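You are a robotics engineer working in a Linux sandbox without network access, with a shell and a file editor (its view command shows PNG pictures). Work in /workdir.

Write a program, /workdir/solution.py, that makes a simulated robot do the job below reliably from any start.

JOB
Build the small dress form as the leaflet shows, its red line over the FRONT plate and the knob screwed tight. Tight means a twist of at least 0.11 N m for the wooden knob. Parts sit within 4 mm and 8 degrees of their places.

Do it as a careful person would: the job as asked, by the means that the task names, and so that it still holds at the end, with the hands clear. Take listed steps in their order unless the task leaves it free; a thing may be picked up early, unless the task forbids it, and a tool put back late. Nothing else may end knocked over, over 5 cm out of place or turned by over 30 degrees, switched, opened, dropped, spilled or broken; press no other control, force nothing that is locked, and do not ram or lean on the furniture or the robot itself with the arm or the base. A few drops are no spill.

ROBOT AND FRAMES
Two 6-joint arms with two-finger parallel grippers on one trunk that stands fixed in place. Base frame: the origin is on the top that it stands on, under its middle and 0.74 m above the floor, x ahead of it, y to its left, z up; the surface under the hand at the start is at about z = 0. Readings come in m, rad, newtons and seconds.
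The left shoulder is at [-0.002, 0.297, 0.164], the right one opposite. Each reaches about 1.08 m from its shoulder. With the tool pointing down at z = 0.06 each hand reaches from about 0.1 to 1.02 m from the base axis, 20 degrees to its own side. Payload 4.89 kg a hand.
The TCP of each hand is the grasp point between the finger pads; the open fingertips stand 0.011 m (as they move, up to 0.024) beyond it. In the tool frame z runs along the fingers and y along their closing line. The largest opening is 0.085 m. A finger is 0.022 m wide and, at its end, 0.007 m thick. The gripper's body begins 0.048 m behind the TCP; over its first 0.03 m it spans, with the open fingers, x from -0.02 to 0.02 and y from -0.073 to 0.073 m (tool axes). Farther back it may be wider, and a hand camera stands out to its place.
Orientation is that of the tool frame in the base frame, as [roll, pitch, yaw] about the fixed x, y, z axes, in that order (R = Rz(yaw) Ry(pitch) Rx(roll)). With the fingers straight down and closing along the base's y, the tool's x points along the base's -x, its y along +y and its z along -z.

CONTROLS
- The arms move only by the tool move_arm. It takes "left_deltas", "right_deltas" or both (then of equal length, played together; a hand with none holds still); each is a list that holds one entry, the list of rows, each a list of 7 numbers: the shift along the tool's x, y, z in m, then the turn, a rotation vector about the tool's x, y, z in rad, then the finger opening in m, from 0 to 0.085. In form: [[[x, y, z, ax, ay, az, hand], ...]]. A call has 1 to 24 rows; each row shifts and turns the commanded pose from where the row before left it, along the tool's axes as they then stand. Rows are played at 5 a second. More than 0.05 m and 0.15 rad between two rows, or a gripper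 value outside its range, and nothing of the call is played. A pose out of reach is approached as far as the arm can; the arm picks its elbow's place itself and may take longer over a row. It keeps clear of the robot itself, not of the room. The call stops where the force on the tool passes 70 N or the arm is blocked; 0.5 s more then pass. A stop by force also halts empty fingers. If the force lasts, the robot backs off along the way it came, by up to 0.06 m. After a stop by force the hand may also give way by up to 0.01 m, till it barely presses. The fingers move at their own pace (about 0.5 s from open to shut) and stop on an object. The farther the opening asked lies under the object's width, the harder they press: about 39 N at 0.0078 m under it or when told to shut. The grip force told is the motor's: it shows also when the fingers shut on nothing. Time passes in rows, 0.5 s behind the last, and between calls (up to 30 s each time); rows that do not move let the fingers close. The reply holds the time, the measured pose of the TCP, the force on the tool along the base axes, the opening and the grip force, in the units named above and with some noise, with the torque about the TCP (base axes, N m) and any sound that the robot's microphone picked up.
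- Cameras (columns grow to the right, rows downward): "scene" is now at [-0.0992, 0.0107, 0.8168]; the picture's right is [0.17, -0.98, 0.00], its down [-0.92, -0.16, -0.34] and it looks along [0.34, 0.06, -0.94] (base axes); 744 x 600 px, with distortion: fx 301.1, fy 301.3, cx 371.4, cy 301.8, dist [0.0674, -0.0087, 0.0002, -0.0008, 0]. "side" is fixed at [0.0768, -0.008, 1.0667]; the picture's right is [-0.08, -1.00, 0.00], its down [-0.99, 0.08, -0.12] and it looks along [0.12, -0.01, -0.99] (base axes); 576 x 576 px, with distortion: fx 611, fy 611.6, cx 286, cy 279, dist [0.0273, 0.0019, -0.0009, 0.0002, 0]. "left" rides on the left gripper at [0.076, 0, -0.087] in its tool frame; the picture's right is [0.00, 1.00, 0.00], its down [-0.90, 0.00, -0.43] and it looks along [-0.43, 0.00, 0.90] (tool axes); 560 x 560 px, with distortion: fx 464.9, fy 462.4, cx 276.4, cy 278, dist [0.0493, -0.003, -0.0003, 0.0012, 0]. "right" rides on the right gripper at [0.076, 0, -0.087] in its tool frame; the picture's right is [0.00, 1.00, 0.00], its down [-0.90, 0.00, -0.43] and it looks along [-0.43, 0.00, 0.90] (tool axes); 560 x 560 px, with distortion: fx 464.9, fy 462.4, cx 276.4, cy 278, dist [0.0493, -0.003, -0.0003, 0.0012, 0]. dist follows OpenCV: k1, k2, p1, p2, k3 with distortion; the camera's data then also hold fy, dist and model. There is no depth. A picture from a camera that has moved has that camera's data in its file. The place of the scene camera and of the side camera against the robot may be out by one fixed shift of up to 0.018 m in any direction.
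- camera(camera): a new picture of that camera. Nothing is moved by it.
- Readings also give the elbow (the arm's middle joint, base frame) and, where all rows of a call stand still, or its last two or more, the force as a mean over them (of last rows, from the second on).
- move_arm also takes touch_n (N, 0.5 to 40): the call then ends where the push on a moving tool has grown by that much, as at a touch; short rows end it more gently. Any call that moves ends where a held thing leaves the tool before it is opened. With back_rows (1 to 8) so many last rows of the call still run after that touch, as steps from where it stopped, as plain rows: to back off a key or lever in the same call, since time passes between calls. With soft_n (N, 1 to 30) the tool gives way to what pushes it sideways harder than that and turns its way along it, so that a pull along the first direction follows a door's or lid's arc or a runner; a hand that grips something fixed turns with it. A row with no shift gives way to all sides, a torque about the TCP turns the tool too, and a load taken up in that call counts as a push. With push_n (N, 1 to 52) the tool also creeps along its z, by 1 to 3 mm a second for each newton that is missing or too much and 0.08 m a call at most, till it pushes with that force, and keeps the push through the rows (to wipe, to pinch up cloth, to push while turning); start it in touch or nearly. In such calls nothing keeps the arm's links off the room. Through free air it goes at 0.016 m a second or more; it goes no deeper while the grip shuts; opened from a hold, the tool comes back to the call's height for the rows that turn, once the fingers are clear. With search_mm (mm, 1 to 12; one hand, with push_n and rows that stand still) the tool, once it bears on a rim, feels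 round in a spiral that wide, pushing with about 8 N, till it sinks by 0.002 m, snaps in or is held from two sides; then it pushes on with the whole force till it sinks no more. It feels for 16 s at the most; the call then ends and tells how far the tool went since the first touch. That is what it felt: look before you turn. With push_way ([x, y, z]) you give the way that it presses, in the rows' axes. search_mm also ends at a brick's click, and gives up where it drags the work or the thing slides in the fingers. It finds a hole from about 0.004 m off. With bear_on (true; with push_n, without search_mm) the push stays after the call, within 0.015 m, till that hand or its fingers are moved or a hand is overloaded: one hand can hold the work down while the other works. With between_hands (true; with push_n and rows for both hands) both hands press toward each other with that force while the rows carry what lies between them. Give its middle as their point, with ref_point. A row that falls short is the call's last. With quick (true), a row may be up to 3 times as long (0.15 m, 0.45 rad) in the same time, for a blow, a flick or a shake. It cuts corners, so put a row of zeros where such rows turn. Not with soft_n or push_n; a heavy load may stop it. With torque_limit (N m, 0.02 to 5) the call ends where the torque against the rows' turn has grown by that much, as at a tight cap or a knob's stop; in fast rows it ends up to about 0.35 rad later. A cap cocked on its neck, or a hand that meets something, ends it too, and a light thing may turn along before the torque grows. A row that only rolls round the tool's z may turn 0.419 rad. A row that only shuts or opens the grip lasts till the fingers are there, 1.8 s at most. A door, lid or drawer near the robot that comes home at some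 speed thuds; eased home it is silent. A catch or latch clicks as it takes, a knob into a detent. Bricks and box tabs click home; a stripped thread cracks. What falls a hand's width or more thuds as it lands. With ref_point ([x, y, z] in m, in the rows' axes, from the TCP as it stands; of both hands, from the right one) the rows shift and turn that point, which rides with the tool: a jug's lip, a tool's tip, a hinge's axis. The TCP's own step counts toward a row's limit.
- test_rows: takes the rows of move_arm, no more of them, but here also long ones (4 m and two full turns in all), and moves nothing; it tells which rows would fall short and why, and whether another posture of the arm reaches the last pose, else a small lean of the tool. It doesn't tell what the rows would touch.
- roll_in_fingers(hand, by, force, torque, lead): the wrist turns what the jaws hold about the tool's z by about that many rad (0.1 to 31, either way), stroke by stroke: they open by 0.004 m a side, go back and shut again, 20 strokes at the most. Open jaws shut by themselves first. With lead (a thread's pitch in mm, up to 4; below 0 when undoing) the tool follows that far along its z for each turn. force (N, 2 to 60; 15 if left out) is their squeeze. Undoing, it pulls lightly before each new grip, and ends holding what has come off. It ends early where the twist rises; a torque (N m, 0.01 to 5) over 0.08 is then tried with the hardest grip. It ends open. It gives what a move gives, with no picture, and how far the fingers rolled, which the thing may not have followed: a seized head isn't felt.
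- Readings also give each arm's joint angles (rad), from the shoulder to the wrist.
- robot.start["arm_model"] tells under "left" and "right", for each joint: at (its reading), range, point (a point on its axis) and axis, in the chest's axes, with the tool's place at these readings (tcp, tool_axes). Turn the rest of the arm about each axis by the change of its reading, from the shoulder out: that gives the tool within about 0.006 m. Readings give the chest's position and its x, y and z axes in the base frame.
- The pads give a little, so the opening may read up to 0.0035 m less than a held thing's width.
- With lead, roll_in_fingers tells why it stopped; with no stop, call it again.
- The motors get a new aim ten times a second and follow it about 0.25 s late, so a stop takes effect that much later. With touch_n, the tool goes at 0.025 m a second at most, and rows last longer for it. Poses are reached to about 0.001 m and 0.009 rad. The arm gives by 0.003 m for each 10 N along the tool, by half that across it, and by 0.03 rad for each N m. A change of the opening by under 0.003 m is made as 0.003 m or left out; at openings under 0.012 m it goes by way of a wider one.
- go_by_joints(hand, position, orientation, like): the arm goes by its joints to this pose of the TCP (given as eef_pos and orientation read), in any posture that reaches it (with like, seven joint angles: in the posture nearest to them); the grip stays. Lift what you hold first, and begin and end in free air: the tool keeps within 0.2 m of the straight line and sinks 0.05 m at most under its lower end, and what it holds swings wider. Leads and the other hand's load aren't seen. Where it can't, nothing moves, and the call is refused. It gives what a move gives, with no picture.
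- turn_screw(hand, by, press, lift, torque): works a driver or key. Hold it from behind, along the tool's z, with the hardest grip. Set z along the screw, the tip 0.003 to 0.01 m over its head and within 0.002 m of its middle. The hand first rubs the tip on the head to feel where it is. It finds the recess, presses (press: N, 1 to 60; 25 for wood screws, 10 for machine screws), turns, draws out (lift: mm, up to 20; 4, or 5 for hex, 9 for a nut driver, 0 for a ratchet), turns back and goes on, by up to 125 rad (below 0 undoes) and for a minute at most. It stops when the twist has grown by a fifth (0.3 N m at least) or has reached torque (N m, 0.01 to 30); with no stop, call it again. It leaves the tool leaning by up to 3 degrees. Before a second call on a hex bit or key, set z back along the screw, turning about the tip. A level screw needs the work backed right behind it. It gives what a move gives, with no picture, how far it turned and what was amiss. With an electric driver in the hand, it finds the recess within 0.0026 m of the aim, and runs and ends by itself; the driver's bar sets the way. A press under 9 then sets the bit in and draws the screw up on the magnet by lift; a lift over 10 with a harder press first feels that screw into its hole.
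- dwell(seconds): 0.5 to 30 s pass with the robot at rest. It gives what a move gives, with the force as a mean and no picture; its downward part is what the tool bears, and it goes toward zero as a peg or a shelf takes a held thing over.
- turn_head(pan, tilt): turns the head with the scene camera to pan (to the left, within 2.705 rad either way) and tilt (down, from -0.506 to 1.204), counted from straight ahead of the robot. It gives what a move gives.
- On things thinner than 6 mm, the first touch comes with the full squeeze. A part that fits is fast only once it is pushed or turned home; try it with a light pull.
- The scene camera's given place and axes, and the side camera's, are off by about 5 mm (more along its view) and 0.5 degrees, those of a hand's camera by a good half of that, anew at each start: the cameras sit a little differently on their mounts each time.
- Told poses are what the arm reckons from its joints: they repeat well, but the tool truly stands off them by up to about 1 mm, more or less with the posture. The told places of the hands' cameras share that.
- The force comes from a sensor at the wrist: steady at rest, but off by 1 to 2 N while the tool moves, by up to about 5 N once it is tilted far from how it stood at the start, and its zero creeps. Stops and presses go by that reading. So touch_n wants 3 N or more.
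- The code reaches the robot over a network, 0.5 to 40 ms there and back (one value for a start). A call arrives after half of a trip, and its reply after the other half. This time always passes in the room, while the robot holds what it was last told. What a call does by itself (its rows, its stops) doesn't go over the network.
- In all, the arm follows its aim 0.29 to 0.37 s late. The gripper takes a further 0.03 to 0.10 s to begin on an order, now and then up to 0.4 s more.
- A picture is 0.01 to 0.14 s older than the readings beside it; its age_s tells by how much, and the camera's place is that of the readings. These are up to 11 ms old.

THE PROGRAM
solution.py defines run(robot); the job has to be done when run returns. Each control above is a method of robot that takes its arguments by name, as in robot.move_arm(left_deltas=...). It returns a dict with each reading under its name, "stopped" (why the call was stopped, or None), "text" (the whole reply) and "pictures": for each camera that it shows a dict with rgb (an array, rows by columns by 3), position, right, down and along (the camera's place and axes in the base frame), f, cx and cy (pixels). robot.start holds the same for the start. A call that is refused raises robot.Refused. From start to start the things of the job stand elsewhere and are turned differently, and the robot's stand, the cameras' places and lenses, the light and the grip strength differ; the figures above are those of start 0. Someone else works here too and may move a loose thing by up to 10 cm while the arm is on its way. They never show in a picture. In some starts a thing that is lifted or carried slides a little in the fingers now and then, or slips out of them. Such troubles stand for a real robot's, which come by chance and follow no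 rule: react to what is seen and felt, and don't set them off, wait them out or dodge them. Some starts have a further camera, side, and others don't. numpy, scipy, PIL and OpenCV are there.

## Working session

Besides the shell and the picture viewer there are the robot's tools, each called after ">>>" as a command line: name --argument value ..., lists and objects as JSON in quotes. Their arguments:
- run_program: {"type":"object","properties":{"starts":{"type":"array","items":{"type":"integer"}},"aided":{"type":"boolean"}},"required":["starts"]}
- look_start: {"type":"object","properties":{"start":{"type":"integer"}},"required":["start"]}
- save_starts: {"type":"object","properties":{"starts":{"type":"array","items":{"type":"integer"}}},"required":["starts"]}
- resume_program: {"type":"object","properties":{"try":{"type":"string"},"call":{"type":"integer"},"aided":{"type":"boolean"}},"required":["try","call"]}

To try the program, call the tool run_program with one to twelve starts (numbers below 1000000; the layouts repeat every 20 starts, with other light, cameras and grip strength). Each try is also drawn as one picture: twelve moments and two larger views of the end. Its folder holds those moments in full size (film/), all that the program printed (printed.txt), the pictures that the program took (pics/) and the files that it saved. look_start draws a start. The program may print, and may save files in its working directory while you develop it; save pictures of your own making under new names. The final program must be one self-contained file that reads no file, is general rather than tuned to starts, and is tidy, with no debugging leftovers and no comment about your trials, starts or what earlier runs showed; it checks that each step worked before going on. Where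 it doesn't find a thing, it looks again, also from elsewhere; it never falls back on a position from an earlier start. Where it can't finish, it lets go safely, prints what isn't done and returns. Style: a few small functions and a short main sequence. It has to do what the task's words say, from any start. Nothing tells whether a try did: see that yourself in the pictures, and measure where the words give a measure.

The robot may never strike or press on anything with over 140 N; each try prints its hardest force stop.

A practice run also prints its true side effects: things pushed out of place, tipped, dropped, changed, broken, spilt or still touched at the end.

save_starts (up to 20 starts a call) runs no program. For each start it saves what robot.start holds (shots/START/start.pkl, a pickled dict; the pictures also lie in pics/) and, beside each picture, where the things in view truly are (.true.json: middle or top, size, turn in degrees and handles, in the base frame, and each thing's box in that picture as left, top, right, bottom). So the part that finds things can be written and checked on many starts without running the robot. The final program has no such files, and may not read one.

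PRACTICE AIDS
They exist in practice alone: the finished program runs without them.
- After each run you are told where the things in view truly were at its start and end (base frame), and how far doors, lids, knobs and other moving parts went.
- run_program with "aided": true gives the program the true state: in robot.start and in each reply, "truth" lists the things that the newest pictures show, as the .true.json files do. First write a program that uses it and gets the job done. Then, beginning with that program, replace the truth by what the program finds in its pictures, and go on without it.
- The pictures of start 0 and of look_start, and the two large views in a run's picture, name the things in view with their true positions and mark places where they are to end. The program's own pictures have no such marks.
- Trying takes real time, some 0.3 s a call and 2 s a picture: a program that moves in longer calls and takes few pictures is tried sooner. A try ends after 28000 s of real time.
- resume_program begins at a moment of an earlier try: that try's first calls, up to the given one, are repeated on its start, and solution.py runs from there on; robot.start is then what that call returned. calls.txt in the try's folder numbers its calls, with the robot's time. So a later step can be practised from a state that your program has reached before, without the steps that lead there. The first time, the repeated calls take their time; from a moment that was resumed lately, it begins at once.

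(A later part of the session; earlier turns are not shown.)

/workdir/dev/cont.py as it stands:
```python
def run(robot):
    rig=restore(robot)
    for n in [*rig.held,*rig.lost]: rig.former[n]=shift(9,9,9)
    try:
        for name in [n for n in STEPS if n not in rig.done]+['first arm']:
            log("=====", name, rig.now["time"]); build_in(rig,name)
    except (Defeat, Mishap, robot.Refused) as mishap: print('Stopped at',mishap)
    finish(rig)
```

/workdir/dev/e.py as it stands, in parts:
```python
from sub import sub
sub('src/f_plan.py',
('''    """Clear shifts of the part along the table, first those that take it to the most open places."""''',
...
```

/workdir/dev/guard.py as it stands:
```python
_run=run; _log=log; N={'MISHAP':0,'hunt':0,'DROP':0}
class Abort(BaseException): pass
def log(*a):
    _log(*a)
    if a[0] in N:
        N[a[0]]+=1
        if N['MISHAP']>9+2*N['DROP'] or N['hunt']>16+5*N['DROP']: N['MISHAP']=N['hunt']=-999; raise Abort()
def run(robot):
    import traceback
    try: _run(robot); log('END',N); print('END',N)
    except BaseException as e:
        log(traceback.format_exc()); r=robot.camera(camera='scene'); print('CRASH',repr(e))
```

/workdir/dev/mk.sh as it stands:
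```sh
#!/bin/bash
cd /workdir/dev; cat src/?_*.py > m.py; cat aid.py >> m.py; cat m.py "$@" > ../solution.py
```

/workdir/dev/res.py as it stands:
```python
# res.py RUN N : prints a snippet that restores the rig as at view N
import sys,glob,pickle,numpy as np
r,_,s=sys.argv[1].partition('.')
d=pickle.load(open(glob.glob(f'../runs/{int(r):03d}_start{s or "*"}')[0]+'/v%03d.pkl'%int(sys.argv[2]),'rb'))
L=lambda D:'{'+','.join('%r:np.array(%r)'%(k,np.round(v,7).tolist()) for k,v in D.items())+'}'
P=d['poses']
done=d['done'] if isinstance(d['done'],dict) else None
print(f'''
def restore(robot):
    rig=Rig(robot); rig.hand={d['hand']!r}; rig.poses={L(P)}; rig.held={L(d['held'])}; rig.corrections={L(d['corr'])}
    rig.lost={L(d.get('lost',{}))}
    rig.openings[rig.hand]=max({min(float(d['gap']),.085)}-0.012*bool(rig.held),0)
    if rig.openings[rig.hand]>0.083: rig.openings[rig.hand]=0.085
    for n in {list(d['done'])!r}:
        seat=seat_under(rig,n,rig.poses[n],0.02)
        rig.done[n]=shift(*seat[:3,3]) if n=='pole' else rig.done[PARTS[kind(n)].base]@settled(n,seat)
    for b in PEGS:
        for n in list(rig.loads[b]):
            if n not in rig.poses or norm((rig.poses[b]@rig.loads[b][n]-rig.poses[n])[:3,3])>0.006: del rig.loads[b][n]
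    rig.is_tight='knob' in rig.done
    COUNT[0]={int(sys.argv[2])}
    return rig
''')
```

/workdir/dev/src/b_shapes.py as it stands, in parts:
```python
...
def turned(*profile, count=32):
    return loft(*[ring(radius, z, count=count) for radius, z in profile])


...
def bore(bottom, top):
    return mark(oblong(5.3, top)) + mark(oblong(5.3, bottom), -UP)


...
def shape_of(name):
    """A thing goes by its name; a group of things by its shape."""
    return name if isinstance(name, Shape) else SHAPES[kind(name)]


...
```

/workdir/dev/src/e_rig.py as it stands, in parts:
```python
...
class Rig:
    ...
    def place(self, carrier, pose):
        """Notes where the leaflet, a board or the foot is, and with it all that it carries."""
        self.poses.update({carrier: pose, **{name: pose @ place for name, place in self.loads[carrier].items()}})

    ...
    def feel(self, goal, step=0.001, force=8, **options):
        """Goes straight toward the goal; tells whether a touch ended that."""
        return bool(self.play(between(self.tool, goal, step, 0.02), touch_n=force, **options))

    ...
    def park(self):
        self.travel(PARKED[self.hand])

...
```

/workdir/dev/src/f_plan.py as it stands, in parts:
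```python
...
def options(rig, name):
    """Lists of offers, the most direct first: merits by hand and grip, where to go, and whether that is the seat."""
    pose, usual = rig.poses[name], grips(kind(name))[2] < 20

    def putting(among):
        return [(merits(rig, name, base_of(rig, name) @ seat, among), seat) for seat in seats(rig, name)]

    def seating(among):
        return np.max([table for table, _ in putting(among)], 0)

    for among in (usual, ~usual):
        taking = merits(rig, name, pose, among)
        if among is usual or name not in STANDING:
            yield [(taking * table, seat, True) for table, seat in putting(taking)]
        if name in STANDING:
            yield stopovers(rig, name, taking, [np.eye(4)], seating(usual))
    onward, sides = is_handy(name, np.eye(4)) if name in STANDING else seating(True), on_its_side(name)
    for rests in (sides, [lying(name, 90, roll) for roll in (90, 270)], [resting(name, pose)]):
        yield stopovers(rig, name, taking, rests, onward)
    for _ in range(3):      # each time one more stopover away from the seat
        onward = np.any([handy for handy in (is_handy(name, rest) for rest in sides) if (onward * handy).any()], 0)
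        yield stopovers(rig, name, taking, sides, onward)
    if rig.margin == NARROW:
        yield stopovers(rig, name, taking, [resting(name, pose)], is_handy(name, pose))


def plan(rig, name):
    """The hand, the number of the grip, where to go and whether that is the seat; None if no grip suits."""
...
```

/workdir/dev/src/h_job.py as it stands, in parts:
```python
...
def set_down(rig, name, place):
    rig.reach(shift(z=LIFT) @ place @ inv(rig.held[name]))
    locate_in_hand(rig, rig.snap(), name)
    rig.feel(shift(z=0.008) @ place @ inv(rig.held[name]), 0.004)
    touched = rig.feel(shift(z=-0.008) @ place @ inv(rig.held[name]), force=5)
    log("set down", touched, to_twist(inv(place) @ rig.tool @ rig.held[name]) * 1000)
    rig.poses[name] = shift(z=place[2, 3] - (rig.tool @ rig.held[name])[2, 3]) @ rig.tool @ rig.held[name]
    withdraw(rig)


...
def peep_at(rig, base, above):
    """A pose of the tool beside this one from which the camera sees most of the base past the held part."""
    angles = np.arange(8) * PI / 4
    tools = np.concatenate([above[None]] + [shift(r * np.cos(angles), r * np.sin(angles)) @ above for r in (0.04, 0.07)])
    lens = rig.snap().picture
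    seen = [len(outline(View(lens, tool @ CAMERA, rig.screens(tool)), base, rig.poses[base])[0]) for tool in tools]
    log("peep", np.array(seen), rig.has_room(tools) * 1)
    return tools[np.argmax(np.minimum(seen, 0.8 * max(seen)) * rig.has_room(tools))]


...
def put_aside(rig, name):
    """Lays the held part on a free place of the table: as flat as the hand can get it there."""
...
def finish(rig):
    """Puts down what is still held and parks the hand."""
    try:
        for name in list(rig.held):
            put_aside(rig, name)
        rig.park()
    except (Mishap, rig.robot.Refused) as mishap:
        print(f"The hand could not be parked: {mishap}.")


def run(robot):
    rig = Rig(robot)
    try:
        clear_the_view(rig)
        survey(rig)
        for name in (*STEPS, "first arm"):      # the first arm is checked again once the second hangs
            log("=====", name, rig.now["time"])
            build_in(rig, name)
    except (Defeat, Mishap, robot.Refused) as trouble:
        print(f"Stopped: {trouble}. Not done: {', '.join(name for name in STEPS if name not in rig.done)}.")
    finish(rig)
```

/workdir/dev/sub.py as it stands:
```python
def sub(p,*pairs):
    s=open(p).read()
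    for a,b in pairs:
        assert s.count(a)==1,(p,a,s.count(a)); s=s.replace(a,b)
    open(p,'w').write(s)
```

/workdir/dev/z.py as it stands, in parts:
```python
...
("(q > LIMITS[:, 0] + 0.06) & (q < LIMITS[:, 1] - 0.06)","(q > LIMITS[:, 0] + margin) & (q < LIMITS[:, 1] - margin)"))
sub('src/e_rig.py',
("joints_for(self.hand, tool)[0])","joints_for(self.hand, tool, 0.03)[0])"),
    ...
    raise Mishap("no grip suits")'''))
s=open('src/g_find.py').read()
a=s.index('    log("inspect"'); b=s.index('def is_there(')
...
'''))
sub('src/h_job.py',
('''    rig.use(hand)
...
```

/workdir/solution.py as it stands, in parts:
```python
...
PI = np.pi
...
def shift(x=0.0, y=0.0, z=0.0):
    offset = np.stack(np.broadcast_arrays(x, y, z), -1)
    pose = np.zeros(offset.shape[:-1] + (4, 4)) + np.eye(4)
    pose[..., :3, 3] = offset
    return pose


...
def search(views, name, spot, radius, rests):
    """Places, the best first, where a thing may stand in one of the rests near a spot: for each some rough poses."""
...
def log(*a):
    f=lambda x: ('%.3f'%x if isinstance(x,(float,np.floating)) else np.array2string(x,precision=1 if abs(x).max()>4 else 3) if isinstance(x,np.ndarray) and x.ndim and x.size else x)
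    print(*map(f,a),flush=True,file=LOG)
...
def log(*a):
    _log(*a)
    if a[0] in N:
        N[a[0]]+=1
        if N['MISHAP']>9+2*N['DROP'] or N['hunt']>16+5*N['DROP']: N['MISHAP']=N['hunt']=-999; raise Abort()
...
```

```bash
cd /workdir/dev; grep -E "MISHAP|=====|hunt|push|^take|set down|inspect" ../runs/037_start237/log.txt | cut -c1-190; sed -n 400,412p ../runs/032_start239/log.txt | cut -c1-150
```

```text
===== hip 521.800
inspect hip [  657.3   360.2    50.  -2352.8 -2068.9    16.2] 0.858 True
hunt hip [0.467 0.366 0.   ] []
hunt hip [0.44 0.45 0.  ] []
hunt hip [0.44 0.27 0.  ] []
hunt hip [0.6  0.45 0.  ] [(0.85, [657.0, 360.0, 26.0]), (0.83, [657.0, 361.0, 26.0]), (0.67, [671.0, 353.0, 24.0]), (0.42, [666.0, 364.0, 22.0]), (0.43, [651.0, 356.0, 35.0])]
inspect hip [  657.4   360.5    49.8 -2367.8 -2059.3    19.9] 0.861 True
push hip left [ 650.4  353.7   79.9 -582.4 2736.3  304.3] [-78.6  50.7   0. ] True
inspect hip [ 584.3  411.2   53.6 2334.6 2083.2  -52.3] -0.035 True
hunt hip [0.584 0.41  0.   ] [(0.88, [650.0, 360.0, 26.0]), (0.73, [660.0, 357.0, 26.0]), (0.42, [655.0, 371.0, 46.0]), (0.47, [650.0, 315.0, 39.0]), (0.43, [649.0, 348.0, 37.0])]
inspect hip [  651.6   360.9    49.8 -2531.9 -1852.6    19.9] 0.863 True
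push hip left [  664.4   423.9    34.8  2064.5 -1545.4  1656.7] [-51.4 -82.7   0. ] False
inspect hip [ 611.8  279.4   49.4 2182.  2062.6  207.6] 0.406 True
hunt hip [0.617 0.279 0.   ] [(0.98, [617.0, 279.0, 25.0]), (0.68, [625.0, 280.0, 27.0])]
inspect hip [ 617.   279.3   49.6 2074.6 2343.4   12.1] 0.844 True
take hip left [   10.      1.4    14.2 -1570.8     0.   2720.7] 0.054
set down True [-0.9 -0.1 -0.5 -5.5 -0.9 -1.9]
inspect hip [  430.8   388.     43.9 -1796.   -405.8 -1507.4] 0.022 True
hunt hip [0.448 0.406 0.   ] [(1.01, [490.0, 368.0, 29.0]), (0.44, [478.0, 387.0, 43.0]), (0.48, [469.0, 347.0, 30.0])]
inspect hip [  473.4   350.3    31.4 -1616.3   693.4  -542.8] 0.938 True
take hip left [    0.     -5.     51.3 -1399.4 -1399.4 -1073.8] 0.077
set down True [ 0.724  0.246  0.788  2.486 -3.028 -1.954]
inspect hip [ 395.4  401.7    0.1    3.7    5.  2611.8] 0.719 True
take hip left [  -6.8    1.4   28.1    0.  2513.3    0. ] 0.054
MISHAP it has slid in the fingers
set down True [ 0.591  0.133  0.701 -0.878 -3.83  -1.194]
inspect hip [435.9 403.6   0.2   2.7   2.3 893.2] 0.734 True
take hip left [  -6.8    1.4   28.1    0.  2513.3    0. ] 0.054
===== waist 1101.600
take waist right [  -7.9    0.    31.7    0.  2513.3    0. ] 0.043
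===== bust 1169.900
take bust left [    0.      0.3    86.4 -3141.6     0.      0. ] 0.026
===== neck plate 1236.400
take neck plate left [   3.1    0.6   27.8 3089.2  304.3 -324.7] 0.030
===== knob 1296.900
take knob left [   -0.     -0.     30.3 -1993.   2428.5     0. ] 0.027
===== first arm 1512.800
take first arm left [   5.6    1.5   -3.4 -410.1 3114.7    0. ] 0.021
===== second arm 1570.800
take second arm left [   5.6   -1.5   -3.4  410.1 3114.7   -0. ] 0.021
MISHAP it slipped out of the fingers
hunt second arm [ 0.27  -0.318  0.   ] [(0.86, [273.0, -280.0, 10.0]), (0.53, [317.0, -214.0, 21.0]), (0.4, [371.0, -224.0, 7.0]), (0.44, [249.0, -211.0, 56.0]), (0.53, [253.0, -290.0, 26.0]
inspect second arm [  329.1  -256.      9.6 -1544.    765.8 -1071.7] 0.867 True
take second arm right [    4.1   -15.2   -50.  -1399.4  1073.8  1399.4] 0.019
set down True [ 0.142 -0.291 -0.777  2.316 -2.704 -2.198]
inspect second arm [  272.1   359.2    12.2   351.9 -2041.2  2171.8] 0.939 True
take second arm right [   20.3   -20.3   -12.3  -714.9 -1725.9  -548.6] 0.019
===== first arm 1783.300
END {'MISHAP': 2, 'hunt': 8, 'DROP': 0}
snap 103 1003.600
peep [ 35 101 132 140 151 117   1  27  26 124 176 161 203 125   0  50  30] [0 0 0 0 0 1 1 1 1 1 0 0 1 1 1 1 1]
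travel left [ 1.145 -0.212  1.898  1.693  1.588  2.626] [0.01  0.024] 4
MISHAP it slipped out of the fingers
travel left [1.046 0.649 1.075 1.877 1.443 2.452] [0.036 0.036] 2
snap 104 1013.500
travel left [1.11  0.56  1.203 1.805 1.589 0.411] [0.036 0.036] 2
snap 105 1018.100
hunt first arm [ 0.311 -0.322  0.   ] [(0.86, [298.0, -337.0, 11.0]), (0.62, [274.0, -321.0, 41.0]), (0.59, [227.0, -317.0, 11.0]), (0.52, [238.0, -23
travel left [1.068 0.969 0.765 1.548 1.499 0.363] [0.036 0.036] 2
snap 106 1036.100
travel left [ 1.079  0.831  1.051  1.861  1.531 -2.063] [0.036 0.036] 2
snap 107 1041.300
```

View /workdir/runs/037_start237/film.png

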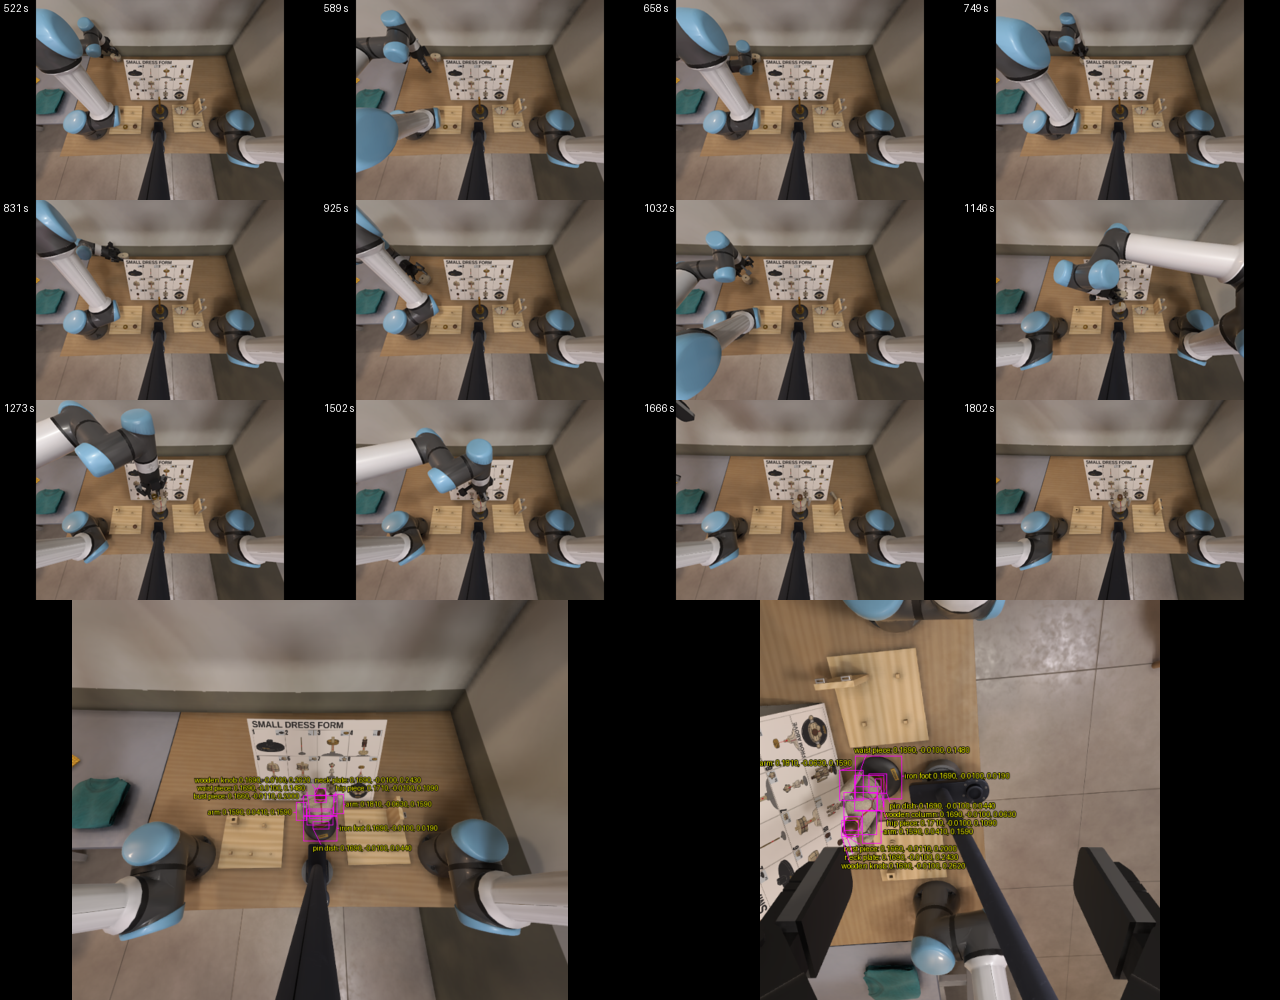

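```bash
cd /workdir/dev; python res.py 32.239 104 > r.py; ./mk.sh r.py cont.py guard.py; grep -n camera ../runs/032_start239/calls.txt | sed -n 103,105p; grep -c lost r.py; grep "rig.lost" r.py | cut -c1-100
```

```text
387:387 1004.5 s camera
393:393 1013.5 s camera
395:395 1018.1 s camera
1
    rig.lost={'first arm':np.array([[-0.1317221, 0.9912617, 0.0070353, 0.3114703], [-0.9903734, -0.1
```

>>> resume_program --try "032_start239" --call 393

```text
start 239: the program ran to its end; ended at 1518 s after 205 calls; force stops 0; side effects: none; picture: runs/038_start239/film.png
truly, at the start (base frame, m): iron foot middle [0.182, 0.011, 0.019], turned -113.0 degrees; square pole middle [0.231, 0.293, 0.131], turned -90.0 degrees; pin dish middle [0.214, 0.19, 0.021], turned -90.0 degrees; wooden column middle [0.119, 0.293, 0.029], turned -90.0 degrees; hip piece middle [0.109, -0.16, 0.033], turned -101.0 degrees; waist piece middle [0.087, -0.262, 0.022], turned -101.0 degrees; bust piece middle [0.202, -0.183, 0.046], turned -101.0 degrees; neck plate middle [0.114, 0.225, 0.013], turned -90.0 degrees; arm middle [0.161, -0.302, 0.083], turned -101.0 degrees; arm middle [0.21, -0.311, 0.083], turned -101.0 degrees; wooden knob middle [0.114, 0.159, 0.022], turned -90.0 degrees; dress form leaflet middle [0.454, 0.028, 0.133], turned -98.0 degrees; stand parts board middle [0.169, 0.225, 0.017], turned -90.0 degrees
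truly, at the end (base frame, m): iron foot middle [0.182, 0.011, 0.019], turned -113.0 degrees; square pole middle [0.181, 0.011, 0.135], turned -114.0 degrees; pin dish middle [0.182, 0.011, 0.044], turned -24.0 degrees; wooden column middle [0.182, 0.011, 0.063], turned -113.0 degrees; hip piece middle [0.183, 0.01, 0.109], turned -114.0 degrees; waist piece middle [0.181, 0.011, 0.148], turned -114.0 degrees; bust piece middle [0.178, 0.012, 0.2], turned -114.0 degrees; neck plate middle [0.181, 0.011, 0.243], turned 155.0 degrees; arm middle [0.203, 0.06, 0.159], turned 67.0 degrees; arm middle [0.159, -0.037, 0.159], turned -114.0 degrees; wooden knob middle [0.181, 0.011, 0.262], turned -114.0 degrees
END {'MISHAP': 3, 'hunt': 2, 'DROP': 0}
```

```bash
cd /workdir/dev; grep -E "MISHAP|=====|hunt|push|^take|set down|inspect|short" ../runs/038_start239/log.txt | cut -c1-190
```

```text
===== first arm 1013.500
hunt first arm [ 0.311 -0.322  0.   ] [(0.83, [298.0, -337.0, 10.0]), (0.68, [259.0, -330.0, 8.0]), (0.55, [197.0, -331.0, 23.0]), (0.52, [238.0, -228.0, 10.0]), (0.55, [320.0, -351.0, 56.0]
inspect first arm [  357.2  -350.6    12.3  -854.8  1410.9 -1202.9] 0.867 True
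take first arm right [  -23.4   -18.2   -20.  -1760.   -729.  -1760. ] 0.025
MISHAP it slipped out of the fingers
hunt first arm [0.446 0.388 0.   ] [(0.91, [489.0, 402.0, 10.0]), (0.57, [487.0, 390.0, 27.0]), (0.48, [502.0, 408.0, 13.0]), (0.47, [478.0, 418.0, 57.0]), (0.6, [493.0, 358.0, 47.0]), (0.51
inspect first arm [  514.8   349.     12.2  -733.6  1933.6 -2169.8] 0.908 True
take first arm left [    0.2   -15.6   -20.  -1399.4  1073.8  1399.4] 0.029
set down True [-0.5  1.3 -0.2 -5.1  0.1  1.9]
inspect first arm [  373.1   438.2    12.3 -1529.3   389.5  -818.5] 0.880 True
take first arm left [   18.2   -18.2    -5.2  -815.1 -1967.7  -470.6] 0.020
MISHAP the fingers missed it
inspect first arm [  370.5   438.7    12.2 -1534.2   368.7  -801. ] 0.883 True
take first arm left [   18.2   -18.2    -5.2 -2247.    930.8  1297.3] 0.020
MISHAP it slipped out of the fingers
inspect first arm [ 201.7   69.5  234.5  -26.7  135.9 1277.5] 0.778 True
take first arm left [   5.6    1.5   -3.4 3114.7  410.1   -0. ] 0.021
===== second arm 1414.100
take second arm left [   5.6    1.5   -3.4 -410.1 3114.7    0. ] 0.021
===== first arm 1495.600
END {'MISHAP': 3, 'hunt': 2, 'DROP': 0}
```

```bash
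cd /workdir/dev; cp -r src src_v6; cat src/?_*.py | grep -v -E '^\s*log\(' > /tmp/f.py; awk 'length>120{print FILENAME": "FNR": "length": "$0}' /tmp/f.py; python -m pyflakes /tmp/f.py 2>&1 | head; python -m pycodestyle --max-line-length=120 /tmp/f.py 2>&1 | head -3; cat sub.py; python --version
```

```text
/tmp/f.py: 157: 121:     "column": turned((14, 0), (14, 3.9), (11.1, 7), (13.4, 13), (13.7, 21), (13.4, 29), (11.1, 35), (14, 38.1), (14, 42))
/tmp/f.py: 224: 121:     return np.concatenate([np.linspace(a, b, int(norm(b - a) / 0.002) + 2)[:-1] for a, b in shape_of(name).edges[:, :2]])
/tmp/f.py: 752: 122:             if self.held and ("left the tool" in str(self.now["stopped"]) or self.gap < self.openings[self.hand] + 0.004):
/tmp/f.py: 1082: 121:     """Some poses of the tool in which the shut fingers, leaning this way and that, all but touch that side of a part."""
/tmp/f.py: 1093: 121:     """How to get a part out of a tight place: the hand, its start, its way, and whether it drags the part by its top."""
/tmp/f.py: 1233: 127:         poses = [pose for place, count in zip(search(views, shape, spot, 0.15, [np.eye(4)]), (4, 1)) for pose in place[:count]]
/tmp/f.py: 1461: 121:     tools = np.concatenate([above[None]] + [shift(r * np.cos(angles), r * np.sin(angles)) @ above for r in (0.04, 0.07)])
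python3.13: No module named pyflakes
python3.13: No module named pycodestyle
def sub(p,*pairs):
    s=open(p).read()
    for a,b in pairs:
        assert s.count(a)==1,(p,a,s.count(a)); s=s.replace(a,b)
    open(p,'w').write(s)
Python 3.13.15
```

```bash
cd /workdir/dev; cat > e10.py <<'EOF'
from sub import sub
sub('src/b_shapes.py',
('''    "column": turned((14, 0), (14, 3.9), (11.1, 7), (13.4, 13), (13.7, 21), (13.4, 29), (11.1, 35), (14, 38.1), (14, 42))
    + bore(0, 42),''','''    "column": turned((14, 0), (14, 3.9), (11.1, 7), (13.4, 13), (13.7, 21), (13.4, 29), (11.1, 35), (14, 38.1),
                     (14, 42)) + bore(0, 42),'''),
('''    return np.concatenate([np.linspace(a, b, int(norm(b - a) / 0.002) + 2)[:-1] for a, b in shape_of(name).edges[:, :2]])''',
'''    ends = shape_of(name).edges[:, :2]
    return np.concatenate([np.linspace(a, b, int(norm(b - a) / 0.002) + 2)[:-1] for a, b in ends])'''))
sub('src/e_rig.py',
('''            if self.held and ("left the tool" in str(self.now["stopped"]) or self.gap < self.openings[self.hand] + 0.004):
''','''            is_empty = "left the tool" in str(self.now["stopped"]) or self.gap < self.openings[self.hand] + 0.004
            if self.held and is_empty:
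'''))
sub('src/f_plan.py',
('"""Some poses of the tool in which the shut fingers, leaning this way and that, all but touch that side of a part."""',
 '"""Poses of the tool in which the shut fingers, leaning this way and that, all but touch that side of a part."""'),
('"""How to get a part out of a tight place: the hand, its start, its way, and whether it drags the part by its top."""',
 '"""How to get a part out of a tight place: the hand, its start, its way, and whether it drags it by its top."""'))
sub('src/g_find.py',
('''        poses = [pose for place, count in zip(search(views, shape, spot, 0.15, [np.eye(4)]), (4, 1)) for pose in place[:count]]
''','''        places = search(views, shape, spot, 0.15, [np.eye(4)])
        poses = [pose for place, count in zip(places, (4, 1)) for pose in place[:count]]
'''))
sub('src/h_job.py',
('''    tools = np.concatenate([above[None]] + [shift(r * np.cos(angles), r * np.sin(angles)) @ above for r in (0.04, 0.07)])
''','''    tools = np.concatenate([[np.eye(4)]] + [shift(r * np.cos(angles), r * np.sin(angles)) for r in (0.04, 0.07)]) @ above
'''),
('''    touched = rig.feel(shift(z=-0.008) @ place @ inv(rig.held[name]), force=5)
    log("set down", touched, to_twist''','''    rig.feel(shift(z=-0.008) @ place @ inv(rig.held[name]), force=5)
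    log("set down", to_twist'''),
('''    try:
        for name in list(rig.held):
            put_aside(rig, name)
        rig.park()
    except (Mishap, rig.robot.Refused) as mishap:
        print(f"The hand could not be parked: {mishap}.")
''','''    for _ in range(3):
        try:
            for name in list(rig.held):
                put_aside(rig, name)
            return rig.park()
        except (Mishap, rig.robot.Refused) as mishap:
            print(f"The hand is not parked yet: {mishap}.")
'''),
('''    except (Defeat, Mishap, robot.Refused) as trouble:''','''    except Exception as trouble:
        log("DEFEAT", __import__("traceback").format_exc())'''))
sub('src/h_job.py',
('''    angles = np.arange(8) * PI / 4
    tools = np.concatenate([[np.eye(4)]] + [shift(r * np.cos(angles), r * np.sin(angles)) for r in (0.04, 0.07)]) @ above
''','''    x, y = np.cos(np.arange(8) * PI / 4), np.sin(np.arange(8) * PI / 4)
    tools = np.concatenate([above[None]] + [shift(r * x, r * y) @ above for r in (0.04, 0.07)])
'''))
EOF
python e10.py
cat > fin.sh <<'EOF'
#!/bin/bash
cd /workdir/dev; cat src/?_*.py | grep -v -E '^\s*log\(' > ../solution.py
awk 'length>120{print FNR": "length}' ../solution.py; python - <<'P'
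import ast,re
s=open('/workdir/solution.py').read(); t=ast.parse(s)
# names that are defined but never used
words=re.findall(r'\w+',s)
from collections import Counter
c=Counter(words)
for n in ast.walk(t):
    if isinstance(n,(ast.FunctionDef,ast.ClassDef)) and c[n.name]<2 and not n.name.startswith('__'): print('unused',n.name)
    if isinstance(n,ast.FunctionDef):
        st={x.id for x in ast.walk(n) if isinstance(x,ast.Name) and isinstance(x.ctx,ast.Store)}|{a.arg for a in n.args.args}
        ld={x.id for x in ast.walk(n) if isinstance(x,ast.Name) and isinstance(x.ctx,ast.Load)}
        if st-ld-{'_'}: print('unused local',n.name,st-ld-{'_'})
for n in t.body:
    if isinstance(n,ast.Assign):
        for x in ast.walk(n):
            if isinstance(x,ast.Name) and isinstance(x.ctx,ast.Store) and c[x.id]<2: print('unused global',x.id)
print(len(s.splitlines()),'lines', 'log' in c, 'print' in c and c['print'])
P
EOF
chmod +x fin.sh; ./fin.sh; grep -n -B2 "^# ----" ../solution.py | cut -c1-60
```

```text
1619 lines False 2
26-
27-
28:# -------------------------------------------------------
--
73-
74-
75:# -------------------------------------------------------
--
247-
248-
249:# ------------------------------------------------------
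--
431-
432-
433:# ------------------------------------------------------
--
683-
684-
685:# ------------------------------------------------------
--
863-
864-
865:# ------------------------------------------------------
--
1108-
1109-
1110:# -----------------------------------------------------
--
1365-    return norm(miss[:2]) < 0.01 and abs(miss[2]) < 0.0
1366-
1367:# -----------------------------------------------------
```

```bash
cd /workdir/dev; echo >> src/g_find.py; ./fin.sh; grep -n -B3 "^# ----.* the job" ../solution.py | cut -c1-60; ./mk.sh guard.py; python -c "import ast;ast.parse(open('../solution.py').read())"
```

```text
1620 lines False 2
1365-    return norm(miss[:2]) < 0.01 and abs(miss[2]) < 0.0
1366-
1367-
1368:# -----------------------------------------------------
```

>>> run_program --starts '[250,251,252,253,254,255,256,257,258,259,260,261]'

```text
start 250: the program ran to its end; ended at 1898 s after 650 calls; force stops 0; side effects: none; picture: runs/039_start250/film.png
truly, at the start (base frame, m): iron foot middle [0.168, 0.003, 0.019], turned -105.0 degrees; square pole middle [0.182, 0.291, 0.131], turned -89.0 degrees; pin dish middle [0.167, 0.188, 0.021], turned -89.0 degrees; wooden column middle [0.07, 0.289, 0.029], turned -89.0 degrees; hip piece middle [0.086, -0.154, 0.033], turned -90.0 degrees; waist piece middle [0.087, -0.258, 0.022], turned -88.0 degrees; bust piece middle [0.181, -0.156, 0.046], turned -89.0 degrees; neck plate middle [0.066, 0.221, 0.013], turned -89.0 degrees; arm middle [0.169, -0.281, 0.083], turned -88.0 degrees; arm middle [0.218, -0.279, 0.083], turned -88.0 degrees; wooden knob middle [0.067, 0.155, 0.022], turned -89.0 degrees; dress form leaflet middle [0.403, -0.035, 0.133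], turned -79.0 degrees; body parts board middle [0.137, -0.205, 0.067], turned -88.0 degrees
truly, at the end (base frame, m): iron foot middle [0.168, 0.003, 0.019], turned -105.0 degrees; square pole middle [0.472, 0.254, 0.025], turned 45.0 degrees; pin dish middle [0.165, 0.02, 0.037], turned 56.0 degrees; wooden column middle [0.535, 0.191, 0.03], turned 45.0 degrees; hip piece middle [0.5, 0.226, 0.027], turned 45.0 degrees; waist piece middle [0.473, 0.253, 0.025], turned 45.0 degrees; bust piece middle [0.435, 0.289, 0.026], turned 45.0 degrees; neck plate middle [0.389, 0.335, 0.015], turned 48.0 degrees; arm middle [0.169, -0.281, 0.083], turned -88.0 degrees; arm middle [0.219, -0.279, 0.083], turned -88.0 degrees; wooden knob middle [0.102, -0.241, 0.022], turned -131.0 degrees; dress form leaflet middle [0.526, -0.115, 0.133], turned -107.0 degrees; stand parts board middle [0.121, 0.222, 0.017], turned -89.0 degrees
CRASH Abort()

start 251: the program ran to its end; ended at 1031 s after 405 calls; force stops 0; side effects: none; picture: runs/039_start251/film.png
truly, at the start (base frame, m): iron foot middle [0.138, 0.028, 0.019], turned -88.0 degrees; square pole middle [0.181, 0.293, 0.131], turned -90.0 degrees; pin dish middle [0.164, 0.19, 0.021], turned -90.0 degrees; wooden column middle [0.069, 0.293, 0.029], turned -90.0 degrees; hip piece middle [0.105, -0.16, 0.033], turned -92.0 degrees; waist piece middle [0.101, -0.265, 0.022], turned -92.0 degrees; bust piece middle [0.2, -0.167, 0.046], turned -92.0 degrees; neck plate middle [0.064, 0.225, 0.013], turned -90.0 degrees; arm middle [0.18, -0.29, 0.083], turned -92.0 degrees; arm middle [0.231, -0.292, 0.083], turned -92.0 degrees; wooden knob middle [0.064, 0.159, 0.022], turned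 -90.0 degrees; dress form leaflet middle [0.39, -0.013, 0.133], turned -86.0 degrees; body parts board middle [0.154, -0.214, 0.067], turned -92.0 degrees
truly, at the end (base frame, m): iron foot middle [0.138, 0.028, 0.019], turned -90.0 degrees; square pole middle [0.139, 0.028, 0.135], turned -91.0 degrees; pin dish middle [0.138, 0.028, 0.044], turned -91.0 degrees; wooden column middle [0.138, 0.028, 0.063], turned -1.0 degrees; hip piece middle [0.14, 0.028, 0.109], turned -91.0 degrees; waist piece middle [0.139, 0.028, 0.148], turned -91.0 degrees; bust piece middle [0.136, 0.028, 0.2], turned -92.0 degrees; neck plate middle [0.139, 0.028, 0.243], turned 178.0 degrees; arm middle [0.138, -0.025, 0.159], turned -92.0 degrees; arm middle [0.141, 0.08, 0.159], turned 88.0 degrees; wooden knob middle [0.139, 0.028, 0.262], turned -150.0 degrees
END {'MISHAP': 0, 'hunt': 0, 'DROP': 0}

start 252: the program ran to its end; ended at 974 s after 395 calls; force stops 0; side effects: none; picture: runs/039_start252/film.png
truly, at the start (base frame, m): iron foot middle [0.162, -0.038, 0.019], turned -86.0 degrees; square pole middle [0.182, 0.291, 0.131], turned -90.0 degrees; pin dish middle [0.164, 0.188, 0.021], turned -90.0 degrees; wooden column middle [0.07, 0.292, 0.029], turned -90.0 degrees; hip piece middle [0.073, -0.176, 0.033], turned -89.0 degrees; waist piece middle [0.074, -0.28, 0.022], turned -89.0 degrees; bust piece middle [0.168, -0.178, 0.046], turned -88.0 degrees; neck plate middle [0.064, 0.224, 0.013], turned -90.0 degrees; arm middle [0.155, -0.302, 0.083], turned -88.0 degrees; arm middle [0.205, -0.301, 0.083], turned -88.0 degrees; wooden knob middle [0.064, 0.158, 0.022], turned -90.0 degrees; dress form leaflet middle [0.375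, -0.037, 0.133], turned -82.0 degrees
truly, at the end (base frame, m): iron foot middle [0.162, -0.038, 0.019], turned -86.0 degrees; square pole middle [0.162, -0.037, 0.135], turned -86.0 degrees; pin dish middle [0.162, -0.038, 0.044], turned -86.0 degrees; wooden column middle [0.162, -0.038, 0.063], turned 93.0 degrees; hip piece middle [0.163, -0.038, 0.109], turned -87.0 degrees; waist piece middle [0.162, -0.038, 0.148], turned -86.0 degrees; bust piece middle [0.158, -0.038, 0.2], turned -87.0 degrees; neck plate middle [0.162, -0.037, 0.243], turned 93.0 degrees; arm middle [0.165, -0.09, 0.159], turned -87.0 degrees; arm middle [0.159, 0.015, 0.159], turned 93.0 degrees; wooden knob middle [0.162, -0.037, 0.262], turned -26.0 degrees
END {'MISHAP': 0, 'hunt': 0, 'DROP': 0}

start 253: the program ran to its end; ended at 1201 s after 448 calls; force stops 0; side effects: none; picture: runs/039_start253/film.png
truly, at the start (base frame, m): iron foot middle [0.151, -0.006, 0.019], turned -118.0 degrees; square pole middle [0.182, 0.303, 0.131], turned -90.0 degrees; pin dish middle [0.166, 0.2, 0.021], turned -90.0 degrees; wooden column middle [0.07, 0.302, 0.029], turned -90.0 degrees; hip piece middle [0.25, -0.274, 0.033], turned -63.0 degrees; waist piece middle [0.296, -0.367, 0.022], turned -63.0 degrees; bust piece middle [0.337, -0.234, 0.046], turned -62.0 degrees; neck plate middle [0.066, 0.234, 0.013], turned -90.0 degrees; arm middle [0.378, -0.352, 0.083], turned -63.0 degrees; arm middle [0.422, -0.33, 0.083], turned -63.0 degrees; wooden knob middle [0.066, 0.168, 0.022], turned -90.0 degrees; dress form leaflet middle [0.417, 0.046, 0.133], turned -77.0 degrees; body parts board middle [0.318, -0.297, 0.067], turned -63.0 degrees
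truly, at the end (base frame, m): iron foot middle [0.151, -0.005, 0.019], turned -122.0 degrees; square pole middle [0.151, -0.004, 0.135], turned -122.0 degrees; pin dish middle [0.151, -0.005, 0.044], turned 57.0 degrees; wooden column middle [0.151, -0.005, 0.063], turned 57.0 degrees; hip piece middle [0.153, -0.005, 0.109], turned -123.0 degrees; waist piece middle [0.151, -0.004, 0.148], turned -122.0 degrees; bust piece middle [0.149, -0.003, 0.2], turned -124.0 degrees; neck plate middle [0.152, -0.004, 0.243], turned -33.0 degrees; arm middle [0.121, -0.05, 0.159], turned -123.0 degrees; arm middle [0.181, 0.039, 0.159], turned 56.0 degrees; wooden knob middle [0.152, -0.004, 0.262], turned 144.0 degrees
END {'MISHAP': 0, 'hunt': 0, 'DROP': 0}

start 254: the program ran to its end; ended at 1008 s after 399 calls; force stops 0; side effects: none; picture: runs/039_start254/film.png
truly, at the start (base frame, m): iron foot middle [0.158, -0.026, 0.019], turned -107.0 degrees; square pole middle [0.181, 0.293, 0.131], turned -90.0 degrees; pin dish middle [0.164, 0.19, 0.021], turned -90.0 degrees; wooden column middle [0.069, 0.293, 0.029], turned -90.0 degrees; hip piece middle [0.073, -0.176, 0.033], turned -89.0 degrees; waist piece middle [0.074, -0.28, 0.022], turned -89.0 degrees; bust piece middle [0.168, -0.178, 0.046], turned -88.0 degrees; neck plate middle [0.064, 0.225, 0.013], turned -90.0 degrees; arm middle [0.156, -0.302, 0.083], turned -88.0 degrees; arm middle [0.206, -0.3, 0.083], turned -88.0 degrees; wooden knob middle [0.064, 0.159, 0.022], turned -90.0 degrees; dress form leaflet middle [0.412, 0.006, 0.133], turned -97.0 degrees; body parts board middle [0.125, -0.227, 0.067], turned -88.0 degrees
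truly, at the end (base frame, m): iron foot middle [0.158, -0.026, 0.019], turned -107.0 degrees; square pole middle [0.158, -0.027, 0.135], turned -108.0 degrees; pin dish middle [0.158, -0.026, 0.044], turned -108.0 degrees; wooden column middle [0.158, -0.026, 0.063], turned -109.0 degrees; hip piece middle [0.159, -0.027, 0.109], turned -109.0 degrees; waist piece middle [0.158, -0.027, 0.148], turned -107.0 degrees; bust piece middle [0.155, -0.026, 0.2], turned -109.0 degrees; neck plate middle [0.158, -0.027, 0.243], turned -109.0 degrees; arm middle [0.175, 0.023, 0.159], turned 71.0 degrees; arm middle [0.142, -0.077, 0.159], turned -109.0 degrees; wooden knob middle [0.158, -0.027, 0.262], turned 17.0 degrees
END {'MISHAP': 0, 'hunt': 0, 'DROP': 0}

start 255: the program ran to its end; ended at 811 s after 360 calls; force stops 0; side effects: form knob is still touched; picture: runs/039_start255/film.png
truly, at the start (base frame, m): iron foot middle [0.143, 0.024, 0.019], turned -80.0 degrees; square pole middle [0.181, 0.303, 0.131], turned -90.0 degrees; pin dish middle [0.163, 0.2, 0.021], turned -90.0 degrees; wooden column middle [0.069, 0.303, 0.029], turned -90.0 degrees; hip piece middle [0.11, -0.187, 0.033], turned -96.0 degrees; waist piece middle [0.097, -0.29, 0.022], turned -96.0 degrees; bust piece middle [0.204, -0.201, 0.046], turned -96.0 degrees; neck plate middle [0.063, 0.235, 0.013], turned -90.0 degrees; arm middle [0.174, -0.322, 0.083], turned -96.0 degrees; arm middle [0.225, -0.328, 0.083], turned -96.0 degrees; wooden knob middle [0.063, 0.169, 0.022], turned -90.0 degrees; dress form leaflet middle [0.368, -0.006, 0.133], turned -84.0 degrees; body parts board middle [0.154, -0.244, 0.067], turned -96.0 degrees
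truly, at the end (base frame, m): iron foot middle [0.143, 0.024, 0.019], turned -80.0 degrees; square pole middle [0.145, 0.069, 0.201], turned -86.0 degrees; pin dish middle [0.124, 0.028, 0.044], turned -66.0 degrees; wooden column middle [0.103, 0.094, 0.014], turned 30.0 degrees; hip piece middle [0.14, 0.067, 0.075], turned -86.0 degrees; waist piece middle [0.14, 0.068, 0.114], turned -86.0 degrees; bust piece middle [0.139, 0.068, 0.167], turned -86.0 degrees; neck plate middle [0.145, 0.069, 0.21], turned 4.0 degrees; arm middle [0.177, -0.323, 0.083], turned -96.0 degrees; arm middle [0.226, -0.328, 0.083], turned -96.0 degrees; wooden knob middle [0.152, 0.07, 0.335], turned -21.0 degrees; dress form leaflet middle [0.368, -0.006, 0.133], turned -84.0 degrees; stand parts board middle [0.118, 0.236, 0.017], turned -90.0 degrees
CRASH Abort()

start 256: the program ran to its end; ended at 1144 s after 448 calls; force stops 0; side effects: none; picture: runs/039_start256/film.png
truly, at the start (base frame, m): iron foot middle [0.139, 0.008, 0.019], turned -93.0 degrees; square pole middle [0.175, 0.295, 0.131], turned -92.0 degrees; pin dish middle [0.155, 0.193, 0.021], turned -92.0 degrees; wooden column middle [0.063, 0.299, 0.029], turned -92.0 degrees; hip piece middle [0.091, -0.182, 0.033], turned -69.0 degrees; waist piece middle [0.126, -0.28, 0.022], turned -69.0 degrees; bust piece middle [0.181, -0.151, 0.046], turned -71.0 degrees; neck plate middle [0.056, 0.231, 0.013], turned -92.0 degrees; arm middle [0.21, -0.273, 0.083], turned -69.0 degrees; arm middle [0.256, -0.256, 0.083], turned -69.0 degrees; wooden knob middle [0.054, 0.165, 0.022], turned -92.0 degrees; dress form leaflet middle [0.386, -0.008, 0.133], turned -99.0 degrees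; body parts board middle [0.156, -0.212, 0.067], turned -69.0 degrees
truly, at the end (base frame, m): iron foot middle [0.139, 0.008, 0.019], turned -93.0 degrees; square pole middle [0.14, 0.007, 0.135], turned -94.0 degrees; pin dish middle [0.14, 0.007, 0.044], turned -93.0 degrees; wooden column middle [0.14, 0.008, 0.063], turned -4.0 degrees; hip piece middle [0.141, 0.007, 0.109], turned -96.0 degrees; waist piece middle [0.14, 0.007, 0.148], turned -95.0 degrees; bust piece middle [0.137, 0.008, 0.2], turned -96.0 degrees; neck plate middle [0.14, 0.007, 0.243], turned 84.0 degrees; arm middle [0.145, 0.061, 0.159], turned 87.0 degrees; arm middle [0.135, -0.046, 0.159], turned -96.0 degrees; wooden knob middle [0.141, 0.007, 0.262], turned -95.0 degrees
END {'MISHAP': 0, 'hunt': 0, 'DROP': 0}

start 257: the program ran to its end; ended at 1093 s after 423 calls; force stops 1, the hardest at 70 N; side effects: none; picture: runs/039_start257/film.png
truly, at the start (base frame, m): iron foot middle [0.169, -0.01, 0.019], turned -76.0 degrees; square pole middle [0.181, 0.293, 0.131], turned -90.0 degrees; pin dish middle [0.164, 0.19, 0.021], turned -90.0 degrees; wooden column middle [0.069, 0.293, 0.029], turned -90.0 degrees; hip piece middle [0.076, -0.156, 0.033], turned -89.0 degrees; waist piece middle [0.077, -0.26, 0.022], turned -89.0 degrees; bust piece middle [0.171, -0.158, 0.046], turned -89.0 degrees; neck plate middle [0.064, 0.225, 0.013], turned -90.0 degrees; arm middle [0.157, -0.283, 0.083], turned -89.0 degrees; arm middle [0.207, -0.281, 0.083], turned -89.0 degrees; wooden knob middle [0.064, 0.159, 0.022], turned -90.0 degrees; dress form leaflet middle [0.359, -0.003, 0.133], turned -91.0 degrees; body parts board middle [0.127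, -0.207, 0.067], turned -89.0 degrees
truly, at the end (base frame, m): iron foot middle [0.169, -0.01, 0.019], turned -76.0 degrees; square pole middle [0.17, -0.011, 0.135], turned 12.0 degrees; pin dish middle [0.169, -0.011, 0.044], turned -77.0 degrees; wooden column middle [0.169, -0.011, 0.063], turned 12.0 degrees; hip piece middle [0.171, -0.011, 0.109], turned -78.0 degrees; waist piece middle [0.169, -0.012, 0.148], turned -78.0 degrees; bust piece middle [0.167, -0.012, 0.2], turned -78.0 degrees; neck plate middle [0.17, -0.012, 0.243], turned 12.0 degrees; arm middle [0.159, 0.042, 0.159], turned 102.0 degrees; arm middle [0.181, -0.063, 0.159], turned -78.0 degrees; wooden knob middle [0.17, -0.012, 0.262], turned 42.0 degrees
END {'MISHAP': 1, 'hunt': 0, 'DROP': 0}

start 258: the program ran to its end; ended at 1753 s after 624 calls; force stops 0; side effects: none; picture: runs/039_start258/film.png
truly, at the start (base frame, m): iron foot middle [0.147, -0.003, 0.019], turned -72.0 degrees; square pole middle [0.182, 0.293, 0.131], turned -92.0 degrees; pin dish middle [0.161, 0.19, 0.021], turned -92.0 degrees; wooden column middle [0.07, 0.297, 0.029], turned -92.0 degrees; hip piece middle [0.094, -0.16, 0.033], turned -92.0 degrees; waist piece middle [0.088, -0.264, 0.022], turned -93.0 degrees; bust piece middle [0.189, -0.169, 0.046], turned -93.0 degrees; neck plate middle [0.062, 0.229, 0.013], turned -92.0 degrees; arm middle [0.166, -0.292, 0.083], turned -93.0 degrees; arm middle [0.216, -0.294, 0.083], turned -93.0 degrees; wooden knob middle [0.06, 0.163, 0.022], turned -92.0 degrees; dress form leaflet middle [0.388, -0.02, 0.133], turned -104.0 degrees; body parts board middle [0.142, -0.215, 0.067], turned -93.0 degrees
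truly, at the end (base frame, m): iron foot middle [0.148, -0.003, 0.019], turned -73.0 degrees; square pole middle [0.277, -0.084, 0.025], turned 167.0 degrees; pin dish middle [0.301, 0.103, 0.007], turned 171.0 degrees; wooden column middle [0.299, 0.01, 0.031], turned 60.0 degrees; hip piece middle [0.288, -0.04, 0.027], turned 167.0 degrees; waist piece middle [0.279, -0.079, 0.025], turned 167.0 degrees; bust piece middle [0.266, -0.132, 0.026], turned 167.0 degrees; neck plate middle [0.255, -0.183, 0.018], turned 60.0 degrees; arm middle [0.314, -0.357, 0.008], turned -76.0 degrees; arm middle [0.221, -0.084, 0.02], turned 167.0 degrees; wooden knob middle [0.249, -0.207, 0.017], turned -19.0 degrees; dress form leaflet middle [0.422, -0.029, 0.133], turned -99.0 degrees; body parts board middle [0.138, -0.219, 0.067], turned -88.0 degrees
CRASH Abort()

start 259: the program ran to its end; ended at 1199 s after 479 calls; force stops 0; side effects: none; picture: runs/039_start259/film.png
truly, at the start (base frame, m): iron foot middle [0.182, 0.011, 0.019], turned -113.0 degrees; square pole middle [0.231, 0.293, 0.131], turned -90.0 degrees; pin dish middle [0.214, 0.19, 0.021], turned -90.0 degrees; wooden column middle [0.119, 0.293, 0.029], turned -90.0 degrees; hip piece middle [0.109, -0.16, 0.033], turned -101.0 degrees; waist piece middle [0.087, -0.262, 0.022], turned -101.0 degrees; bust piece middle [0.202, -0.183, 0.046], turned -101.0 degrees; neck plate middle [0.114, 0.225, 0.013], turned -90.0 degrees; arm middle [0.161, -0.302, 0.083], turned -101.0 degrees; arm middle [0.21, -0.311, 0.083], turned -101.0 degrees; wooden knob middle [0.114, 0.159, 0.022], turned -90.0 degrees; dress form leaflet middle [0.454, 0.028, 0.133], turned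 -98.0 degrees
truly, at the end (base frame, m): iron foot middle [0.18, 0.011, 0.019], turned -117.0 degrees; square pole middle [0.18, 0.012, 0.135], turned -117.0 degrees; pin dish middle [0.18, 0.011, 0.044], turned -28.0 degrees; wooden column middle [0.18, 0.011, 0.063], turned -118.0 degrees; hip piece middle [0.181, 0.011, 0.109], turned -118.0 degrees; waist piece middle [0.18, 0.012, 0.148], turned -119.0 degrees; bust piece middle [0.177, 0.014, 0.2], turned -118.0 degrees; neck plate middle [0.18, 0.013, 0.243], turned 62.0 degrees; arm middle [0.155, -0.034, 0.159], turned -117.0 degrees; arm middle [0.204, 0.059, 0.159], turned 62.0 degrees; wooden knob middle [0.18, 0.013, 0.262], turned 123.0 degrees
END {'MISHAP': 0, 'hunt': 0, 'DROP': 0}

start 260: the program ran to its end; ended at 1127 s after 430 calls; force stops 0; side effects: none; picture: runs/039_start260/film.png
truly, at the start (base frame, m): iron foot middle [0.173, 0.028, 0.019], turned -86.0 degrees; square pole middle [0.181, 0.293, 0.131], turned -90.0 degrees; pin dish middle [0.164, 0.19, 0.021], turned -90.0 degrees; wooden column middle [0.069, 0.293, 0.029], turned -90.0 degrees; hip piece middle [0.139, -0.089, 0.033], turned -86.0 degrees; waist piece middle [0.141, -0.192, 0.022], turned -88.0 degrees; bust piece middle [0.28, -0.086, 0.046], turned -86.0 degrees; neck plate middle [0.064, 0.225, 0.013], turned -90.0 degrees; arm middle [0.223, -0.213, 0.083], turned -88.0 degrees; arm middle [0.274, -0.211, 0.083], turned -88.0 degrees; wooden knob middle [0.064, 0.159, 0.022], turned -90.0 degrees; dress form leaflet middle [0.394, 0.0, 0.133], turned -91.0 degrees; body parts board middle [0.19, -0.138, 0.067], turned -88.0 degrees
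truly, at the end (base frame, m): iron foot middle [0.174, 0.029, 0.019], turned -88.0 degrees; square pole middle [0.174, 0.029, 0.135], turned -88.0 degrees; pin dish middle [0.174, 0.028, 0.044], turned -178.0 degrees; wooden column middle [0.174, 0.028, 0.063], turned 92.0 degrees; hip piece middle [0.176, 0.029, 0.109], turned -87.0 degrees; waist piece middle [0.174, 0.029, 0.148], turned -88.0 degrees; bust piece middle [0.171, 0.029, 0.2], turned -88.0 degrees; neck plate middle [0.174, 0.029, 0.243], turned -88.0 degrees; arm middle [0.176, -0.025, 0.159], turned -89.0 degrees; arm middle [0.172, 0.082, 0.159], turned 93.0 degrees; wooden knob middle [0.174, 0.029, 0.262], turned 33.0 degrees
END {'MISHAP': 0, 'hunt': 1, 'DROP': 0}

start 261: the program ran to its end; ended at 1050 s after 412 calls; force stops 0; side effects: none; picture: runs/039_start261/film.png
truly, at the start (base frame, m): iron foot middle [0.146, 0.018, 0.019], turned -83.0 degrees; square pole middle [0.177, 0.29, 0.131], turned -92.0 degrees; pin dish middle [0.157, 0.188, 0.021], turned -92.0 degrees; wooden column middle [0.065, 0.294, 0.029], turned -92.0 degrees; hip piece middle [0.098, -0.129, 0.033], turned -97.0 degrees; waist piece middle [0.084, -0.232, 0.022], turned -97.0 degrees; bust piece middle [0.192, -0.144, 0.046], turned -97.0 degrees; neck plate middle [0.058, 0.226, 0.013], turned -92.0 degrees; arm middle [0.162, -0.266, 0.083], turned -97.0 degrees; arm middle [0.211, -0.272, 0.083], turned -97.0 degrees; wooden knob middle [0.056, 0.16, 0.022], turned -92.0 degrees; dress form leaflet middle [0.374, -0.011, 0.133], turned -83.0 degrees; body parts board middle [0.141, -0.187, 0.067], turned -97.0 degrees
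truly, at the end (base frame, m): iron foot middle [0.146, 0.018, 0.019], turned -83.0 degrees; square pole middle [0.145, 0.018, 0.135], turned -84.0 degrees; pin dish middle [0.145, 0.018, 0.044], turned -84.0 degrees; wooden column middle [0.145, 0.018, 0.063], turned 6.0 degrees; hip piece middle [0.146, 0.018, 0.109], turned -85.0 degrees; waist piece middle [0.144, 0.017, 0.148], turned -84.0 degrees; bust piece middle [0.141, 0.017, 0.2], turned -85.0 degrees; neck plate middle [0.144, 0.017, 0.243], turned -85.0 degrees; arm middle [0.149, -0.036, 0.159], turned -85.0 degrees; arm middle [0.14, 0.069, 0.159], turned 95.0 degrees; wooden knob middle [0.144, 0.017, 0.262], turned 37.0 degrees
END {'MISHAP': 1, 'hunt': 0, 'DROP': 0}
```

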